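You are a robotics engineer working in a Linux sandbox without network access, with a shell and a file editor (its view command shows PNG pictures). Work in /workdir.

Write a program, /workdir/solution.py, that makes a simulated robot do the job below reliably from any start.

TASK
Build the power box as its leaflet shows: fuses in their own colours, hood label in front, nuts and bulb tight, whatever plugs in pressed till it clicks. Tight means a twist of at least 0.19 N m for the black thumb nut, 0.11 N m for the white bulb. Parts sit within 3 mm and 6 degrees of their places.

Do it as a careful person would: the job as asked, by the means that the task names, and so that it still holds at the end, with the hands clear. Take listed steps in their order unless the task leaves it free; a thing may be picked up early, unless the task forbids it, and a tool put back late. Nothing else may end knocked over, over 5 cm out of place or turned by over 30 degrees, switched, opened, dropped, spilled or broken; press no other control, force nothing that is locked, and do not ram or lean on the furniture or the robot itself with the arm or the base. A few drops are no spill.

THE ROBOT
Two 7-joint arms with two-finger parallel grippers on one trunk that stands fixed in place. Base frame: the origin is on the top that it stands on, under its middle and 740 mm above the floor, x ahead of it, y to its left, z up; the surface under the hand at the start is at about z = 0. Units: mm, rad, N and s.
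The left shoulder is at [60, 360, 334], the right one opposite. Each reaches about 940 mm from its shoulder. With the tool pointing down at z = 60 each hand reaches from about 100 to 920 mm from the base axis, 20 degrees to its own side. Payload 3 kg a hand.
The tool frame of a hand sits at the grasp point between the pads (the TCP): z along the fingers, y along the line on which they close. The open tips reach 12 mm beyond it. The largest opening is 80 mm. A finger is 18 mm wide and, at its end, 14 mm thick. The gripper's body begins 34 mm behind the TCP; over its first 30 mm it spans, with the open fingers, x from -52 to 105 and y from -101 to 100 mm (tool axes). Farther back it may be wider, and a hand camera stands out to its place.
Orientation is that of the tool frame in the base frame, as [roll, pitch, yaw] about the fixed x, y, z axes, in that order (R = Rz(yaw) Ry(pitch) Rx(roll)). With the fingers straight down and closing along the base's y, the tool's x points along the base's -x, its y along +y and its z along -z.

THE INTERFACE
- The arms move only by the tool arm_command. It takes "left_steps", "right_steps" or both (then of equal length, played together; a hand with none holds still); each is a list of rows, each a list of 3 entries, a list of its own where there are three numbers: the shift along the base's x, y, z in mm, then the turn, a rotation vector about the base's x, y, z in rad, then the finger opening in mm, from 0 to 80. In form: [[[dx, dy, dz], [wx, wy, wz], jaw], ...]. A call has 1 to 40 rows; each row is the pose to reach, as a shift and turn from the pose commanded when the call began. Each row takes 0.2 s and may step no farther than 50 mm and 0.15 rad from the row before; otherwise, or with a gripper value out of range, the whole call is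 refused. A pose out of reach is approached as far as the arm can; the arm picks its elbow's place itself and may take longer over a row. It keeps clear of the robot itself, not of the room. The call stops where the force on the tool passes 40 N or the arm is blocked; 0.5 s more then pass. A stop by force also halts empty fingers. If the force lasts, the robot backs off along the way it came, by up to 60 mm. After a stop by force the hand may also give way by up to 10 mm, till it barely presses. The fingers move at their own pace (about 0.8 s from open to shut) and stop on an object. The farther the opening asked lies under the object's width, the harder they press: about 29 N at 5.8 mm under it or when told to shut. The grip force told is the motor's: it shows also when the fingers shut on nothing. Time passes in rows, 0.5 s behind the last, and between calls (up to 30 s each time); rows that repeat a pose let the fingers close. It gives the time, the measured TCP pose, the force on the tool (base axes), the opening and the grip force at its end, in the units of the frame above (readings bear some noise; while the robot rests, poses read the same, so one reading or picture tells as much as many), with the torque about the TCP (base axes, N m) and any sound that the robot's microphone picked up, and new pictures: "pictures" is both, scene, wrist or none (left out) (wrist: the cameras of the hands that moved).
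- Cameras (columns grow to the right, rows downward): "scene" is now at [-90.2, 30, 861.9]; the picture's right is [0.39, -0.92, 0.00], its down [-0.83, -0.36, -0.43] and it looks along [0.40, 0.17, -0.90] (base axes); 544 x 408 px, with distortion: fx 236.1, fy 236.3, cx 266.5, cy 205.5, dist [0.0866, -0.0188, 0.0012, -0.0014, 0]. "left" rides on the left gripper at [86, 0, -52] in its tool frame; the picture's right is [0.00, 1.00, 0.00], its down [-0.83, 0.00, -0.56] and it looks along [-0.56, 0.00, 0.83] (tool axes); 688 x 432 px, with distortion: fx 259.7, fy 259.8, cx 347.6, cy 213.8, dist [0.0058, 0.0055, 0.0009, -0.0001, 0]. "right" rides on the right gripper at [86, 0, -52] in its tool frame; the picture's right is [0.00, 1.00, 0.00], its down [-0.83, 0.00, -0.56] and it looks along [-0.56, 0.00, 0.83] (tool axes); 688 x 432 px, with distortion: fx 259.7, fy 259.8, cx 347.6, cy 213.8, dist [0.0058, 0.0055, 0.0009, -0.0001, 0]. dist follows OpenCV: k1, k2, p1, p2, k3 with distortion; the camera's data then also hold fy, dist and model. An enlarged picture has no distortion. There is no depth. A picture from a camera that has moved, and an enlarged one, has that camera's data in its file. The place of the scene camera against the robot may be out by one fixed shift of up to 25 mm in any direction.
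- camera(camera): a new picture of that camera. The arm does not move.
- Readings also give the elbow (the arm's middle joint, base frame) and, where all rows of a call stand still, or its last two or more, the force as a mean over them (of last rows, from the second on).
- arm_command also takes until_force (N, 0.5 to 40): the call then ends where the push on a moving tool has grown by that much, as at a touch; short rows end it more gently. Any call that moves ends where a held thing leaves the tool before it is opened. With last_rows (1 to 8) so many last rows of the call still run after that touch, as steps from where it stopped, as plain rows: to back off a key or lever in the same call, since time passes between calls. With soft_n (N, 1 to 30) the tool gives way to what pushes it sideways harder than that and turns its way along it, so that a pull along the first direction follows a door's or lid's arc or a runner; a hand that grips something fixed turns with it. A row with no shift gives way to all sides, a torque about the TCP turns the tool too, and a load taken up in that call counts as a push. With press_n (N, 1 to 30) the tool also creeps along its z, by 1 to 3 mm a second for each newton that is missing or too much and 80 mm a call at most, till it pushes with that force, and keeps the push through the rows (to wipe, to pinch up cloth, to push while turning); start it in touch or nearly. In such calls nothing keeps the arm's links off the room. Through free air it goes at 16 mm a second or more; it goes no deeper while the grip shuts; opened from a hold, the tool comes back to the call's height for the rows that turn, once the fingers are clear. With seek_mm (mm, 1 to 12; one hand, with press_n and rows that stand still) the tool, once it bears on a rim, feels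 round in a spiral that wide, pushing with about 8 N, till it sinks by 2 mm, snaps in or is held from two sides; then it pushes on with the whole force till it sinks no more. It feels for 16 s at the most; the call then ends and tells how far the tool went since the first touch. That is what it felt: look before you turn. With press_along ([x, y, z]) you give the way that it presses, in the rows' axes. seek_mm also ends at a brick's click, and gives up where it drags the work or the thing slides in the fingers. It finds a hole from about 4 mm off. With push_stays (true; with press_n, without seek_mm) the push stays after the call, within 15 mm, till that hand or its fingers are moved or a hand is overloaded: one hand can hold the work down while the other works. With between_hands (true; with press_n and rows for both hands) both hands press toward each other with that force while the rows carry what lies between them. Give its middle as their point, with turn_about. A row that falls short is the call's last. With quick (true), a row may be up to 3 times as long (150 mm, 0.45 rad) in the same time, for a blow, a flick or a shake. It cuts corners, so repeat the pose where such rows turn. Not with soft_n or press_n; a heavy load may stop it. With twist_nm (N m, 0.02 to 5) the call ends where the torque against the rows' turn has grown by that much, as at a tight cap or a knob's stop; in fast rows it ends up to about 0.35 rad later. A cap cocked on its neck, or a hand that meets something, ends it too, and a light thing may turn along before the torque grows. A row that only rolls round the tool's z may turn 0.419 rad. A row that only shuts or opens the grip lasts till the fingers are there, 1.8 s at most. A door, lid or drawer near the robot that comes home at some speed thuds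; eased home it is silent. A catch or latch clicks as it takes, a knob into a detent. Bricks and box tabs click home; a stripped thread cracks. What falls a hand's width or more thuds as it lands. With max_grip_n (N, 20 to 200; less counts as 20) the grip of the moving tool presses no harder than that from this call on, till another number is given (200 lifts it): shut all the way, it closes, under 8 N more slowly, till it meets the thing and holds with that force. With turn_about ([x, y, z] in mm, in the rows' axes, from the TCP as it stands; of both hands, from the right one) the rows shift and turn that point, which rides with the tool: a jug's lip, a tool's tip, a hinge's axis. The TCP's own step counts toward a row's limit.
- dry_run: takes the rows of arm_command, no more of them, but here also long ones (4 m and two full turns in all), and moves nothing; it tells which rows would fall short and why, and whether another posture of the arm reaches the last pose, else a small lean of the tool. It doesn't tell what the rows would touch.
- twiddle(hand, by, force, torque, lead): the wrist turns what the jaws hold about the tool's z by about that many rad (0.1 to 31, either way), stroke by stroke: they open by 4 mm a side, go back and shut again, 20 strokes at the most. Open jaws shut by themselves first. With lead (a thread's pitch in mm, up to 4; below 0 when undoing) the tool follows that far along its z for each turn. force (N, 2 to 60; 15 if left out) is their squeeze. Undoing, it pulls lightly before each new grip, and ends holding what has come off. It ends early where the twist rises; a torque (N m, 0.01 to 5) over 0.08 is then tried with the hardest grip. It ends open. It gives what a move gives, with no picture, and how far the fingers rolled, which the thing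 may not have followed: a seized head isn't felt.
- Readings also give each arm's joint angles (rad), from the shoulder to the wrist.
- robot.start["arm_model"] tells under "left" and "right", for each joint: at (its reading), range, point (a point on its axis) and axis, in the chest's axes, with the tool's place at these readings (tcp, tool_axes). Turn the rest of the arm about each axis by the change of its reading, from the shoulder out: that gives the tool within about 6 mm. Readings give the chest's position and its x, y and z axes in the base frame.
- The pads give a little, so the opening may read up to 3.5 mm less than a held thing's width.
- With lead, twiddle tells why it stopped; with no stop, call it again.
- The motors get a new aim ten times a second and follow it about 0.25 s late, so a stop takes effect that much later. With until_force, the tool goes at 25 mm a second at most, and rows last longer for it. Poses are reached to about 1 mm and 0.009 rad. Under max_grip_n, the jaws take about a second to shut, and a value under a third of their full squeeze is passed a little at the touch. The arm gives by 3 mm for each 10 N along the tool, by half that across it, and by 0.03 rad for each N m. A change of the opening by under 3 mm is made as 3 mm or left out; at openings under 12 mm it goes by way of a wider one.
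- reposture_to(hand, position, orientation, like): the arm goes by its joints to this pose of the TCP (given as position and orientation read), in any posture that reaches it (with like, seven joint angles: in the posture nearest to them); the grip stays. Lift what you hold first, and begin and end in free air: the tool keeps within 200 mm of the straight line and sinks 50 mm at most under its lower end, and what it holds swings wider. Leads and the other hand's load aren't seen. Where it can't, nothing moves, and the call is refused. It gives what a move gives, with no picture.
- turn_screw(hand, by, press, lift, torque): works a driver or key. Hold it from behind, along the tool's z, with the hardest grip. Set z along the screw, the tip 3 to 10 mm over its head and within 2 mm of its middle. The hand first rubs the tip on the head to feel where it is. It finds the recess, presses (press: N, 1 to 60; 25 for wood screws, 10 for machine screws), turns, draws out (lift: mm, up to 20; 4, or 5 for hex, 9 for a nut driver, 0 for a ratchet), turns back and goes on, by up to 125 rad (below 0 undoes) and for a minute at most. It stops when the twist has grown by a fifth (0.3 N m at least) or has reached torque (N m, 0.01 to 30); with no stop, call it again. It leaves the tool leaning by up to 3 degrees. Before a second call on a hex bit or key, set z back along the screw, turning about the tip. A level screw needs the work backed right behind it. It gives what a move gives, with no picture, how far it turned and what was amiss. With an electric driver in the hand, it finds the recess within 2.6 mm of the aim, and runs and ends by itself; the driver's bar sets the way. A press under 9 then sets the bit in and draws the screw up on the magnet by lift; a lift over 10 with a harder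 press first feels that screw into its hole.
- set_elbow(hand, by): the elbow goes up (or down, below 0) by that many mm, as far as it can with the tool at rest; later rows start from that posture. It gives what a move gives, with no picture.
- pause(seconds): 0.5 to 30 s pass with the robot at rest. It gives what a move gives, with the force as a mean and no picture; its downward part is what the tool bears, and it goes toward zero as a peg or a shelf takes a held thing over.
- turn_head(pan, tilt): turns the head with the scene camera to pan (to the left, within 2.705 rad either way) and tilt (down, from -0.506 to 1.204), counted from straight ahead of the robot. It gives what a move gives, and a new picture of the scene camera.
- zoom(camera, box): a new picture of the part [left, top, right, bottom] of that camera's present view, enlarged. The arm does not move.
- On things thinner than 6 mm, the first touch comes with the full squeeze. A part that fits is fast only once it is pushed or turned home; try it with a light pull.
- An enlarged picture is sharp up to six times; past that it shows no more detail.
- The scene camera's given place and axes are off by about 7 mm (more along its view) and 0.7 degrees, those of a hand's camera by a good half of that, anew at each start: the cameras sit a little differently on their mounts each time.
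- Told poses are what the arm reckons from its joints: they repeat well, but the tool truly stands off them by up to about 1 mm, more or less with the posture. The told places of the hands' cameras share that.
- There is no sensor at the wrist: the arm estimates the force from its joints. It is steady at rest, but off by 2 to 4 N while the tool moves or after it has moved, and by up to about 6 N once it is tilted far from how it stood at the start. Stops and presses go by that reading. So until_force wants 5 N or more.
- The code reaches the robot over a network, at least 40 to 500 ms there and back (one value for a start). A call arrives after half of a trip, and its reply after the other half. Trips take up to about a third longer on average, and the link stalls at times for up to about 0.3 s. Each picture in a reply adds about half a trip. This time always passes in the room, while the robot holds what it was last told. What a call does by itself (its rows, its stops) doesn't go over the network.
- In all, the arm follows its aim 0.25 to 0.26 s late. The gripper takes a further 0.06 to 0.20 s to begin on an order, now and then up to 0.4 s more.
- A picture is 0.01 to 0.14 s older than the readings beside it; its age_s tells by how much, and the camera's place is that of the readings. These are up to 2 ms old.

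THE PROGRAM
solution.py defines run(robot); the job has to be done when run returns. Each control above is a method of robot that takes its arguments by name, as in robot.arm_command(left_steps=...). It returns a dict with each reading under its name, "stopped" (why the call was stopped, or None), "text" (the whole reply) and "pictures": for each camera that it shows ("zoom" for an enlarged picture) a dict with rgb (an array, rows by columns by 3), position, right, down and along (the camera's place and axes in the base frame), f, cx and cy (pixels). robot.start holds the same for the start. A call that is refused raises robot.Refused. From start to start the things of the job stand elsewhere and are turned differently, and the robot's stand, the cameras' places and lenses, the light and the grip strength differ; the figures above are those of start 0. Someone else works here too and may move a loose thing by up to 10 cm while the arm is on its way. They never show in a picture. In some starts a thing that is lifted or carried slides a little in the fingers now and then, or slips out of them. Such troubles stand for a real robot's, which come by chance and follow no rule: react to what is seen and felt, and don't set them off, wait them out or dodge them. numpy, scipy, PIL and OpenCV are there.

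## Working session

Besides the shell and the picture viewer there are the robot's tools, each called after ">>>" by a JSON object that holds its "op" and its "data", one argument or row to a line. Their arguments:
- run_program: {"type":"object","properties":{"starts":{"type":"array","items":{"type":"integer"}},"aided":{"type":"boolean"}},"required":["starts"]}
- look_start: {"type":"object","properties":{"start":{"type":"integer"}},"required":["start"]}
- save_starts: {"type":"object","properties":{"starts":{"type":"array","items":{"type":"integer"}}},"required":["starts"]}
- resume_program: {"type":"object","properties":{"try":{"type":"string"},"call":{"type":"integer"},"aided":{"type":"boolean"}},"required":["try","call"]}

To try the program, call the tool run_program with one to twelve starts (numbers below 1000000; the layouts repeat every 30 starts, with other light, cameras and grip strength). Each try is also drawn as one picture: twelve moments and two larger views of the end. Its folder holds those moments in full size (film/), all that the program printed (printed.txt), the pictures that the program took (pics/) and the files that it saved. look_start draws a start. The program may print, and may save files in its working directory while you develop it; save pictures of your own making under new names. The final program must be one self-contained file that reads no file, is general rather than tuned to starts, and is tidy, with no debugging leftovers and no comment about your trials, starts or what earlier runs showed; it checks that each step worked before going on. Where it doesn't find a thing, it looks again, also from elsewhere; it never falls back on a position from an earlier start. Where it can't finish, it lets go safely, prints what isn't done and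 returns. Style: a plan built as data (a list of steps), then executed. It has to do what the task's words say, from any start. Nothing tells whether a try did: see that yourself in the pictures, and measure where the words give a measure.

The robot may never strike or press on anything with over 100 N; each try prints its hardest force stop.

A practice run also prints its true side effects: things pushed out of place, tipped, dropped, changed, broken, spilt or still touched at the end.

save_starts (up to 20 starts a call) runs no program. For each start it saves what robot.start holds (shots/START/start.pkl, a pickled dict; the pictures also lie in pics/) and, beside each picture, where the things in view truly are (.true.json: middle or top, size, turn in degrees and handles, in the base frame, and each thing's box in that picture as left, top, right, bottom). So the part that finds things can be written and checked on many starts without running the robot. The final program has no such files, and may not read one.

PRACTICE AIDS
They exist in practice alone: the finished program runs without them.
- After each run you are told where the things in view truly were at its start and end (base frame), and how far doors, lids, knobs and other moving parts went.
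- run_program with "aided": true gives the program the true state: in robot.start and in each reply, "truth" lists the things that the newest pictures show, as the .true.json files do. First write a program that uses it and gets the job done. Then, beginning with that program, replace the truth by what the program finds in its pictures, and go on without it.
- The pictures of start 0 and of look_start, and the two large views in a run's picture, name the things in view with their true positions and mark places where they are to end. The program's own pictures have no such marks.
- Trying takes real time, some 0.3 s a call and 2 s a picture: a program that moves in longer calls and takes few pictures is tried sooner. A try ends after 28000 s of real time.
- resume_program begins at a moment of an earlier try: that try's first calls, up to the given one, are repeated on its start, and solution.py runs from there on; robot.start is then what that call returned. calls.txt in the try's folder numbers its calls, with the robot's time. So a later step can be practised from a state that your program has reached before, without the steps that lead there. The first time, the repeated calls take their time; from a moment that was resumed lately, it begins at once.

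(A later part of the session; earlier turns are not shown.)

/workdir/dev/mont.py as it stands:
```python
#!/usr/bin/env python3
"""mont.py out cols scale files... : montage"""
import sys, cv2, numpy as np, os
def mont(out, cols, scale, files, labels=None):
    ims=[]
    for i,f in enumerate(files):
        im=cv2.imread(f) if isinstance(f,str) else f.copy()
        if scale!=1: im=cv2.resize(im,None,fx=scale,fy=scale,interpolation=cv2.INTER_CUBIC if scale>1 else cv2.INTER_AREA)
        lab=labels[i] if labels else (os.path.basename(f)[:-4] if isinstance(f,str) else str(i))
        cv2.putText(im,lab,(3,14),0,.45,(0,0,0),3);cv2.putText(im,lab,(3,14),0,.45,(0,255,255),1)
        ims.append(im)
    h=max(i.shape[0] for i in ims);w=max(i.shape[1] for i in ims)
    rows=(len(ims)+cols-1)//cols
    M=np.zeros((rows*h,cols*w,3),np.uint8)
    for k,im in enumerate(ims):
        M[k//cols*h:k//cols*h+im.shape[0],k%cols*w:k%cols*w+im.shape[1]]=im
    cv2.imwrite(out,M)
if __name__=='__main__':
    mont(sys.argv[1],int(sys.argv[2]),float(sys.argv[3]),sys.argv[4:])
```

```bash
cd /workdir && ls && wc -l src/*.py dev/*.py && cat src/10_geometry.py
```

```text
dev
pics
runs
shots
solution.py
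src
start0
  194 src/10_geometry.py
  107 src/20_view.py
   71 src/30_kinematics.py
   49 dev/ba.py
   16 dev/core.py
   27 dev/m_ch.py
   29 dev/m_f.py
   20 dev/m_he.py
   43 dev/m_parts.py
   19 dev/mont.py
   13 dev/ortho.py
   46 dev/pfit.py
   13 dev/t.py
   18 dev/t2.py
    9 dev/tags.py
   31 dev/tri.py
  106 dev/xl.py
  811 total
import itertools
from dataclasses import dataclass, field

import cv2
import numpy as np
from scipy import ndimage
from scipy.spatial.transform import Rotation

# ---------------------------------------------------------------------------
# Frames
# ---------------------------------------------------------------------------

X, Y, Z = np.eye(3)


def unit(v):
    v = np.asarray(v, float)
    return v / np.maximum(np.linalg.norm(v, axis=-1, keepdims=True), 1e-12)


def turn(vector):
    """Rotation matrix of a rotation vector."""
    return cv2.Rodrigues(np.asarray(vector, float))[0]


def turn_vector(matrix):
    return Rotation.from_matrix(matrix).as_rotvec()


def about(axis, degrees):
    return turn(unit(axis) * np.radians(degrees))


def angle_between(a, b):
    return np.degrees(np.arccos(np.clip(unit(a) @ unit(b), -1, 1)))


class Frame:
    """A place and an orientation; `a @ b` chains frames, `a(points)` maps points."""

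    def __init__(self, p=(0, 0, 0), R=np.eye(3)):
        self.p, self.R = np.array(p, float), np.array(R, float)

    def __matmul__(self, other):
        return Frame(self(other.p), self.R @ other.R)

    def __call__(self, points):
        return np.asarray(points, float) @ self.R.T + self.p

    @property
    def inv(self):
        return Frame(-self.R.T @ self.p, self.R.T)

    @property
    def yaw(self):
        return np.degrees(np.arctan2(self.R[1, 0], self.R[0, 0]))

    def shifted(self, by):
        return Frame(self.p + by, self.R)

    def raised(self, by):
        return self.shifted(by * Z)

    def nudged(self, step):
        """Shifted by step[:3] and turned about its own origin by step[3:], in the outer axes."""
        return Frame(self.p + step[:3], turn(step[3:]) @ self.R)

    def step_to(self, other):
        return np.r_[other.p - self.p, turn_vector(other.R @ self.R.T)]

    def __repr__(self):
        return f"{np.round(self.p, 1)} {np.round(Rotation.from_matrix(self.R).as_euler('ZYX', degrees=True), 1)}"


def flat(x, y, z=0.0, yaw=0.0):
    return Frame((x, y, z), about(Z, yaw))


# ---------------------------------------------------------------------------
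# Shapes: convex solids whose edges can be matched to pictures
# ---------------------------------------------------------------------------

class Solid:
    """A convex body lofted through rings of points. A `mark` is only the outline of its last ring."""

    def __init__(self, rings, colour, mark=False, edges=True):
        self.rings, self.colour, self.mark, self.edges = np.array(rings, float), colour, mark, edges

    def at(self, frame):
        return Solid(frame(self.rings), self.colour, self.mark, self.edges)

    def faces(self):
        """Outward normals of the side faces (ring, segment) and of both caps, and all face planes."""
        r, ahead = self.rings, np.roll(self.rings, -1, 1)
        sides = unit(np.cross(ahead[1:] - r[:-1], r[1:] - ahead[:-1]))
        top = unit(np.cross(r[-1], ahead[-1]).sum(0))
        normals = np.vstack([sides.reshape(-1, 3), -top, top])
        points = np.vstack([r[:-1].reshape(-1, 3), r[0, 0], r[-1, 0]])
        return sides, top, np.c_[normals, (normals * points).sum(1)]


def ring(x, y, z, wide, deep, corner=0.0):
    """A level rectangle with rounded corners, counter-clockwise."""
    points = []
    for k, (sx, sy) in enumerate(((1, 1), (-1, 1), (-1, -1), (1, -1))):
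        for a in (k + np.linspace(0, 1, 5 if corner else 1)) * np.pi / 2:
            points.append((x + sx * (wide / 2 - corner) + corner * np.cos(a),
                           y + sy * (deep / 2 - corner) + corner * np.sin(a), z))
    return np.array(points)


def block(x, y, wide, deep, low, high, colour, corner=0.0, **how):
    return Solid([ring(x, y, z, wide, deep, corner) for z in (low, high)], colour, **how)


def lathe(x, y, profile, colour, sides=32, **how):
    """A round body from (radius, height) pairs."""
    a = np.arange(sides) * 2 * np.pi / sides
    return Solid([np.c_[x + r * np.cos(a), y + r * np.sin(a), np.full(sides, z)] for r, z in profile], colour, **how)


def slot(x, y, wide, deep, z, corner=0.0):
    return block(x, y, wide, deep, z - 1, z, "dark", corner, mark=True)


def circle(x, y, radius, z, colour="dark"):
    return lathe(x, y, [(radius, z - 1), (radius, z)], colour, mark=True)


class Shape:
    """Solids in one frame, with points sampled along all their edges."""

    def __init__(self, solids, spacing=1.5):
        self.solids, self.bodies = solids, []
        ends, normals, owner, count = [], [], [], 0
        for index, solid in enumerate(solids):
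            m, n = solid.rings.shape[:2]
            ids = count + np.arange(m * n).reshape(m, n)
            count += m * n
            sides, top, planes = solid.faces()
            if not solid.mark:
                middle = solid.rings.mean((0, 1))
                self.bodies.append((planes, middle, np.linalg.norm(solid.rings - middle, axis=2).max()))
            if not solid.edges:
                continue
            layers = np.concatenate([np.tile(-top, (1, n, 1)), sides, np.tile(top, (1, n, 1))])
            along = np.stack([ids, np.roll(ids, -1, 1)], -1)
            if solid.mark:
                groups = [(along[-1], np.stack([layers[-1], -layers[-1] * 0], -2))]
            else:
                groups = [(along, np.stack([layers[:-1], layers[1:]], -2)),
                          (np.stack([ids[:-1], ids[1:]], -1), np.stack([sides, np.roll(sides, 1, 1)], -2))]
            for pairs, faces in groups:
                ends.append(pairs.reshape(-1, 2))
                normals.append(faces.reshape(-1, 2, 3))
                owner.append(np.full(len(ends[-1]), index))
        self.corners = np.vstack([s.rings.reshape(-1, 3) for s in solids])
        if not ends:
            return
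        ends, normals, owner = np.vstack(ends), np.vstack(normals), np.concatenate(owner)
        span = self.corners[ends[:, 1]] - self.corners[ends[:, 0]]
        length = np.linalg.norm(span, axis=1)
        counts = np.maximum(1, np.round(length / spacing)).astype(int)
        edge = np.repeat(np.arange(len(ends)), counts)
        self.ends, self.part = ends[edge], (np.concatenate([np.arange(c) for c in counts]) + 0.5) / counts[edge]
        self.points = self.corners[self.ends[:, 0]] + span[edge] * self.part[:, None]
        self.tangents, self.normals, self.owner = unit(span)[edge], normals[edge], owner[edge]
        self.weight = np.minimum(1.0, (length / counts)[edge] / spacing)
        self.sharp = (self.normals[:, 0] * self.normals[:, 1]).sum(1) < 0.8

    def hides(self, eye, points, slack=0.3):
        """Which of the points lie behind or inside this shape, seen from the eye (all in the shape's frame)."""
        hidden = np.zeros(len(points), bool)
        rays = points - eye
        length = np.linalg.norm(rays, axis=1)
        rays = rays / length[:, None]
        for planes, middle, radius in self.bodies:
            to = middle - eye
            near = np.flatnonzero(~hidden & (to @ to - (rays @ to) ** 2 < radius ** 2))
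            rate = rays[near] @ planes[:, :3].T
            with np.errstate(divide="ignore", invalid="ignore"):
                t = (planes[:, 3] - slack - planes[:, :3] @ eye) / rate
            enter = np.where(rate < 0, t, 0).max(1, initial=0)
            leave = np.where(rate >= 0, t, np.inf).min(1, initial=np.inf)
            hidden[near] = enter < np.minimum(leave, length[near])
        return hidden

    def seen_edges(self, eye):
        """Indices of the edge points that show from the eye, and whether each lies on a solid's outline."""
        facing = np.einsum("nij,nj->ni", self.normals, eye - self.points) > 0
        outline = facing[:, 0] != facing[:, 1]
        index = np.flatnonzero(outline | (self.sharp & facing.any(1)))
        index = index[~self.hides(eye, self.points[index])]
        return index, outline[index]
```

```bash
cd /workdir && cat src/20_view.py src/30_kinematics.py && cat dev/core.py dev/xl.py
```

```text
# ---------------------------------------------------------------------------
# Pictures
# ---------------------------------------------------------------------------

class View:
    """One picture with its camera; `correction` is the camera's true frame within the told one."""

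    def __init__(self, picture, correction=Frame()):
        self.rgb = np.ascontiguousarray(picture["rgb"])
        u, _, vt = np.linalg.svd(np.array([picture["right"], picture["down"], picture["along"]], float).T)
        self.told = Frame(picture["position"], u @ vt)
        self.frame = self.told @ correction
        self.focal = np.array([picture["f"], picture.get("fy", picture["f"])], float)
        self.centre = np.array([picture["cx"], picture["cy"]], float)
        self.dist = np.array(picture.get("dist", np.zeros(5)), float)
        self.size = np.array(self.rgb.shape[1::-1])
        self.screens = []
        self._tones = None

    @property
    def tones(self):
        """Log colours, in which an edge between dark faces counts like one between bright faces."""
        if self._tones is None:
            self._tones = cv2.GaussianBlur(np.log(self.rgb.astype(np.float32) + 25), (0, 0), 0.8)
        return self._tones

    def depth(self, points):
        return (points - self.frame.p) @ self.frame.R[:, 2]

    def project(self, points):
        v = (np.asarray(points, float) - self.frame.p) @ self.frame.R
        n = np.clip(v[..., :2] / np.maximum(v[..., 2:], 1e-3), -2.2, 2.2)
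        if self.dist.any():
            k1, k2, p1, p2, k3 = self.dist
            x, y = n[..., 0], n[..., 1]
            r2 = x * x + y * y
            bulge = np.minimum(r2, 3.0)
            n = n * (1 + bulge * (k1 + bulge * (k2 + bulge * k3)))[..., None] + np.stack(
                [2 * p1 * x * y + p2 * (r2 + 2 * x * x), p1 * (r2 + 2 * y * y) + 2 * p2 * x * y], -1)
        return n * self.focal + self.centre

    def rays(self, pixels):
        n = ((np.asarray(pixels, float) - self.centre) / self.focal).reshape(-1, 1, 2)
        n = cv2.undistortPoints(n, np.eye(3), self.dist).reshape(-1, 2)
        return unit(np.c_[n, np.ones(len(n))] @ self.frame.R.T).reshape(*np.shape(pixels)[:-1], 3)

    def on_level(self, pixels, z):
        """Where the rays through these pixels meet the level plane at height z."""
        rays = self.rays(pixels)
        return self.frame.p + rays * (z - self.frame.p[2]) / np.minimum(rays[..., 2:], -1e-3)

    def inside(self, pixels, margin=0):
        return ((pixels >= margin) & (pixels <= self.size - 1 - margin)).all(-1)

    def screened(self, points, others=()):
        """Which points are behind the robot's fingers or one of the other (shape, frame) pairs."""
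        hidden = np.zeros(len(points), bool)
        for shape, frame in [*self.screens, *others]:
            back = frame.inv
            hidden |= shape.hides(back(self.frame.p), back(points))
        return hidden


def sample(image, pixels):
    pixels = pixels.astype(np.float32)
    return cv2.remap(image, pixels[..., 0], pixels[..., 1], cv2.INTER_LINEAR, borderMode=cv2.BORDER_REPLICATE)


class Edges:
    """The visible edge points of a shape in one view, with the edge strength across each of them."""

    def __init__(self, shape, frame, view, reach, others=()):
        index, _ = shape.seen_edges(frame.inv(view.frame.p))
        points = frame(shape.points[index])
        keep = view.inside(view.project(points), 3) & (view.depth(points) > 20)
        keep[keep] = ~view.screened(points[keep], others)
        self.index, self.points = index[keep], points[keep]
        self.weight = shape.weight[self.index]
        self.pixels = view.project(self.points)
        along = unit(view.project(self.points + 0.1 * shape.tangents[self.index] @ frame.R.T) - self.pixels)
        self.across = along[:, ::-1] * (1, -1)
        self.slope = np.stack([((view.project(self.points + 0.1 * e) - self.pixels) * self.across).sum(1) * 10
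                               for e in np.eye(3)], 1)
        self.rates = np.c_[self.slope, np.cross(self.points - frame.p, self.slope)]
        self.scale = view.focal[0] / view.depth(self.points)
        self.half = int(np.clip(np.ceil(reach * self.scale.max(initial=1)), 3, 90))
        self.offsets = np.arange(-self.half, self.half + 1)
        if len(self.index) == 0:
            self.strength = self.peaks = self.places = np.zeros((0, len(self.offsets)))
            return
        line = self.pixels[:, None] + self.across[:, None] * np.arange(-self.half - 2, self.half + 3)[:, None]
        tones = sum(sample(view.tones, line + along[:, None] * s) for s in (-2, 0, 2)) / 3
        rise = np.sqrt(((tones[:, 2:] - tones[:, :-2]) ** 2).mean(-1))
        before, here, after = rise[:, :-2], rise[:, 1:-1], rise[:, 2:]
        self.strength = here ** 2 / (here ** 2 + 0.08 ** 2)
        self.peaks = np.where((here > before) & (here >= after), self.strength, 0)
        self.places = self.offsets + np.clip(0.5 * (before - after) / np.minimum(before - 2 * here + after, -1e-6), -1, 1)

    def match(self, moved, spread):
        """For points moved across by so many pixels: the place of the likeliest edge and its weight."""
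        width = np.maximum(spread * self.scale, 0.7)[:, None]
        merit = self.peaks * np.exp(-0.5 * ((self.places - moved[:, None]) / width) ** 2)
        best = merit.argmax(1)
        rows = np.arange(len(best))
        return self.places[rows, best], merit[rows, best] * self.weight


# ---------------------------------------------------------------------------
# Arm kinematics
# ---------------------------------------------------------------------------

def cross_matrix(v):
    return np.cross(np.eye(3), v)


class Chain:
    """The joints of one arm; all methods work on many postures at once."""

    def __init__(self, model, chest):
        self.at = np.array(model["at"])
        self.low, self.high = np.array(model["range"]).T
        self.points, self.axes = chest(model["point"]), unit(model["axis"]) @ chest.R.T
        u, _, vt = np.linalg.svd(np.array(model["tool_axes"]).T)
        self.tool = chest @ Frame(model["tcp"], u @ vt)
        self.shoulder = self.points[0]

    def forward(self, q):
        """Tool places and axes, and the points and axes of all joints."""
        R, p = np.tile(np.eye(3), (len(q), 1, 1)), np.zeros((len(q), 3))
        points, axes = [], []
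        for point, axis, angle in zip(self.points, self.axes, (q - self.at).T):
            points.append(R @ point + p)
            axes.append(R @ axis)
            K = cross_matrix(axis)
            R = R @ (np.eye(3) + np.sin(angle)[:, None, None] * K + (1 - np.cos(angle))[:, None, None] * (K @ K))
            p = points[-1] - R @ point
        return R @ self.tool.p + p, R @ self.tool.R, np.stack(points, 1), np.stack(axes, 1)

    def margin(self, q):
        return np.minimum(q - self.low, self.high - q).min(-1)

    def strain(self, q):
        """How awkward postures are (elbow swung aside, joints near their ends), and the gradient of that."""
        under, over = np.maximum(0, self.low + 0.35 - q), np.maximum(0, q - self.high + 0.35)
        rest = q * (0.03, 0, 0.3, 0, 0.1, 0, 0)
        return (rest * q + 12 * (under ** 2 + over ** 2)).sum(-1), 2 * rest + 24 * (over - under)

    def solve(self, places, axes, q, steps=60, relax=True):
        """Postures for tool poses, starting from q, and whether each one reaches its pose."""
        q = np.array(q, float)
        for step in range(steps + 1):
            p, R, points, joint_axes = self.forward(q)
            error = np.c_[(places - p) / 300, Rotation.from_matrix(axes @ R.transpose(0, 2, 1)).as_rotvec()]
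            if step == steps:
                return q, np.linalg.norm(error, axis=1) < 0.003
            J = np.concatenate([np.cross(joint_axes, p[:, None] - points) / 300, joint_axes], 2).transpose(0, 2, 1)
            ease = np.clip(np.minimum(q - self.low, self.high - q) / 0.1, 0.02, 1)[:, :, None]
            JT = J.transpose(0, 2, 1) * ease
            inverse = JT @ np.linalg.inv(J @ JT + 3e-4 * np.eye(6))
            drift = -0.12 * self.strain(q)[1][..., None] * (relax and step < steps - 6)
            move = (drift + inverse @ (error[..., None] - J @ drift))[..., 0]
            move *= np.minimum(1, 0.35 / np.maximum(np.abs(move).max(1, keepdims=True), 1e-9))
            q = np.clip(q + move, self.low + 0.01, self.high - 0.01)

    def seeds(self, places, axes, swing):
        """Starting postures that face the places, with the elbow swung aside by `swing` and the wrist turned to suit."""
        q = np.tile([0, 0.1, swing, 2.2, 0.6 * swing, 0.9, 0], (len(places), 1)).astype(float)
        for joint, goal in ((0, places - self.shoulder), (6, axes[:, :, 0])):
            p, R, _, joint_axes = self.forward(q)
            now = p - self.shoulder if joint == 0 else R[:, :, 0]
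            axis = joint_axes[:, joint]
            now = now - axis * (now * axis).sum(1, keepdims=True)
            angle = np.arctan2((np.cross(now, goal) * axis).sum(1), (now * goal).sum(1))
            middle = (self.low[joint] + self.high[joint]) / 2
            q[:, joint] = (angle - middle + np.pi) % (2 * np.pi) + middle - np.pi
        return np.clip(q, self.low + 0.1, self.high - 0.1)
import glob, pickle, sys, os, json
for _f in sorted(glob.glob('/workdir/src/*.py')):
    exec(compile(open(_f).read(), _f, 'exec'))
np.set_printoptions(precision=2,suppress=True,linewidth=170)
sys.path.insert(0,'/workdir/dev')
from mont import mont
def draw(view, items, scale=1, gamma=1):
    im=np.ascontiguousarray((255*(view.rgb[...,::-1]/255.)**gamma).astype(np.uint8))
    if scale!=1: im=cv2.resize(im,None,fx=scale,fy=scale,interpolation=cv2.INTER_CUBIC)
    for shape,frame in items:
        i,_=shape.seen_edges(frame.inv(view.frame.p)); P=frame(shape.points[i])
        P=P[(view.depth(P)>10)]; P=P[~view.screened(P)] if len(P) else P
        for u in (view.project(P)+.5)*scale-.5:
            if 0<=u[0]<im.shape[1]-1 and 0<=u[1]<im.shape[0]-1: im[int(round(u[1])),int(round(u[0]))]=(0,255,0); im[int(round(u[1]))+1-1,int(round(u[0]))+1]=(0,255,0)
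    return im
def hef(v): return Frame(v[:3],turn(v[3:]))
"""exploration helpers (development only)"""
import numpy as np, cv2, pickle, time
from scipy.spatial.transform import Rotation as Rot
np.set_printoptions(precision=3,suppress=True,linewidth=160)
def Rz(a): return Rot.from_rotvec([0,0,a]).as_matrix()
def Ry(a): return Rot.from_rotvec([0,a,0]).as_matrix()
def Rx(a): return Rot.from_rotvec([a,0,0]).as_matrix()
DOWN=np.diag([-1.,1,-1])
def down(yaw,pitch=0,roll=0): return Rz(np.radians(yaw))@DOWN@Ry(np.radians(pitch))@Rx(np.radians(roll))
class X:
    def __init__(s,robot):
        s.r=robot; s.st=dict(robot.start); s.jaw={h:80 for h in('left','right')}; s.log=[]
    def up(s,r):
        s.st.update({k:v for k,v in r.items()}); return r
    def pose(s,h):
        return np.array(s.st[h+'_position']),Rot.from_euler('xyz',s.st[h+'_orientation']).as_matrix()
    def go(s,h,p=None,R=None,jaw=None,step=45,hold=0,d=None,ang=.14,**kw):
        p0,R0=s.pose(h)
        dp=np.zeros(3) if p is None else np.array(p,float)-p0
        if d is not None: dp=np.array(d,float)
        w=np.zeros(3) if R is None else Rot.from_matrix(R@R0.T).as_rotvec()
        if jaw is not None: s.jaw[h]=jaw
        n=int(max(1,np.ceil(np.linalg.norm(dp)/step),np.ceil(np.linalg.norm(w)/ang)))
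        rows=[[list(dp*k/n),list(w*k/n),s.jaw[h]] for k in range(1,n+1)]
        rows+=[rows[-1]]*hold
        r=s.up(s.r.arm_command(**{h+'_steps':rows},**kw))
        if r['stopped']: print('STOP',r['stopped'])
        return r
    def say(s,h,tag=''):
        st=s.st
        print(tag,'t',st['time_s'],st[h+'_position'],st[h+'_orientation'],'F',st[h+'_contact_force'],'T',st[h+'_wrist_torque'],'w',st[h+'_gripper_width'],st[h+'_grip_force'],'q',st[h+'_joint angles'])
    def cam(s,h,tag=''):
        p=s.r.camera(camera=h)['pictures'][h]; return s.keep(h,p,tag)
    def keep(s,h,p,tag):
        p=dict(p); p['hand']=h; p['tag']=tag
        if h!='scene': p['tcp'],p['R']=s.pose(h); p['w']=s.st[h+'_gripper_width']; p['q']=s.st[h+'_joint angles']
        s.log.append(p); return p
    def zoom(s,h,box,tag=''):
        return s.keep(h,s.r.zoom(camera=h,box=[int(round(b)) for b in box])['pictures']['zoom'],tag)
    def zoom_at(s,h,P,size,tag=''):
        """zoom on world point P, picture 'size' mm high"""
        p,R=s.pose(h); c=p+R@[86,0,-52]; C=R@np.array([[0,1,0],[-.8266,0,-.5628],[-.5628,0,.8266]]).T
        v=C.T@(np.array(P)-c); u=260*v[:2]/v[2]+[344,216]; hh=min(216,max(36,260*size/2/v[2])); hw=hh*688/432
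        u=np.clip(u,[hw,hh],[688-hw,432-hh])
        return s.zoom(h,[u[0]-hw,u[1]-hh,u[0]+hw,u[1]+hh],tag)
    def aim(s,h,P,dist,yaw,pitch=0,roll=0,off=0,**kw):
        """put camera so that P is at dist on a ray 'off' degrees from the optical axis (negative = more vertical)"""
        R=down(yaw,pitch,roll); a=np.radians(34.25+off)
        c=np.array(P,float)-R@np.array([-np.sin(a),0,np.cos(a)])*dist
        return s.go(h,c-R@[86,0,-52],R,**kw)
    def save(s,name='log.pkl'):
        pickle.dump(s.log,open(name,'wb'))
import json
def layout(robot):
    for s in range(30):
        d=pickle.load(open(f'/workdir/shots/{s}/start.pkl','rb'))
        if np.linalg.norm(np.array(d['left_position'])-robot.start['left_position'])<3: 
            return s,json.load(open(f'/workdir/shots/{s}/pics/000_scene.true.json'))['things']
def thing(T,name,k=0):
    t=[t for t in T if name in t['name']][k]; return np.array(t['centre']),t['yaw']
def fingers(x,h):
    for w in (80,30,0):
        x.go(h,jaw=w); x.cam(h,'jaw')
        if w==80: x.zoom(h,[100,265,330,409],'jaw'); x.zoom(h,[366,265,596,409],'jaw')
        else: x.zoom(h,[230,275,458,418],'jaw')
    x.go(h,jaw=80)
def radial(h,P): return np.degrees(np.arctan2(P[1]-(360 if h=='left' else -360),P[0]-60))
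def survey(x,h,P,size,tag,dist=200,yaws=(-100,-30,40,110),offs=(-12,8,-20,8),wide=False):
    r=radial(h,P)+(40 if h=='right' else -40)
    for yw,off in zip(yaws,offs):
        x.aim(h,P,dist,r+yw,off=off)
        if wide: x.cam(h,tag+'_w')
        x.zoom_at(h,P,size,tag)
def chassis_views(x,h,T):
    C,yw=thing(T,'chassis'); C[2]=30
    E=C+Rz(np.radians(yw))@[75,0,0]
    r=radial(h,C)+(40 if h=='right' else -40)
    for dy,off,pitch in zip((-120,-40,40,120),(-15,-5,-15,-5),(0,15,0,15)):
        x.aim(h,C,260,r+dy,pitch,off=off); x.zoom_at(h,E,125,'ch'); x.zoom_at(h,2*C-E,125,'ch')
import core
from core import Frame, Chain
def chains(robot):
    st=robot.start; ch=Frame(st['chest position'],np.array(st['chest axes']).T)
    return {h:Chain(st['arm_model'][h],ch) for h in('left','right')}
def ik(c,p,R):
    P=np.tile(p,(3,1)).astype(float);A=np.tile(R,(3,1,1))
    q0=np.vstack([c.seeds(P[:1],A[:1],s) for s in(0,1,-1)])
    q,ok=c.solve(P,A,q0); cost=c.strain(q)[0]+1e3*~ok
    return q[cost.argmin()],ok[cost.argmin()]
def rp(x,h,p,R,say=False):
    if not hasattr(x,'ch'): x.ch=chains(x.r)
    q,ok=ik(x.ch[h],p,R)
    if not ok: print('no ik',h,p); return None
    t=x.st['time_s']
    try: r=x.up(x.r.reposture_to(hand=h,position=[float(v) for v in p],orientation=[float(v) for v in Rot.from_matrix(R).as_euler('xyz')],like=[float(v) for v in q]))
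    except x.r.Refused as e: print('refused',h,p,e); return None
    if say or r['stopped']:
        pp,RR=x.pose(h); print('rp',h,'dt %.1f'%(r['time_s']-t),'err',pp-p,np.degrees(Rot.from_matrix(RR@R.T).as_rotvec()),'dq',np.array(r[h+'_joint angles'])-q,'q',q,r['stopped'],extra(r))
    return r
KNOWN=('time_s','left_','right_','chest','head pan',"left joints","right joints")
def extra(r): return [l for l in r['text'].split('\n') if not l.startswith(KNOWN)]
def aim2(x,h,P,dist,yaw,pitch=0,roll=0,off=0,**kw):
    R=down(yaw,pitch,roll); a=np.radians(34.25+off)
    c=np.array(P,float)-R@np.array([-np.sin(a),0,np.cos(a)])*dist
    return rp(x,h,c-R@[86,0,-52],R,**kw)
X.aim=aim2
```

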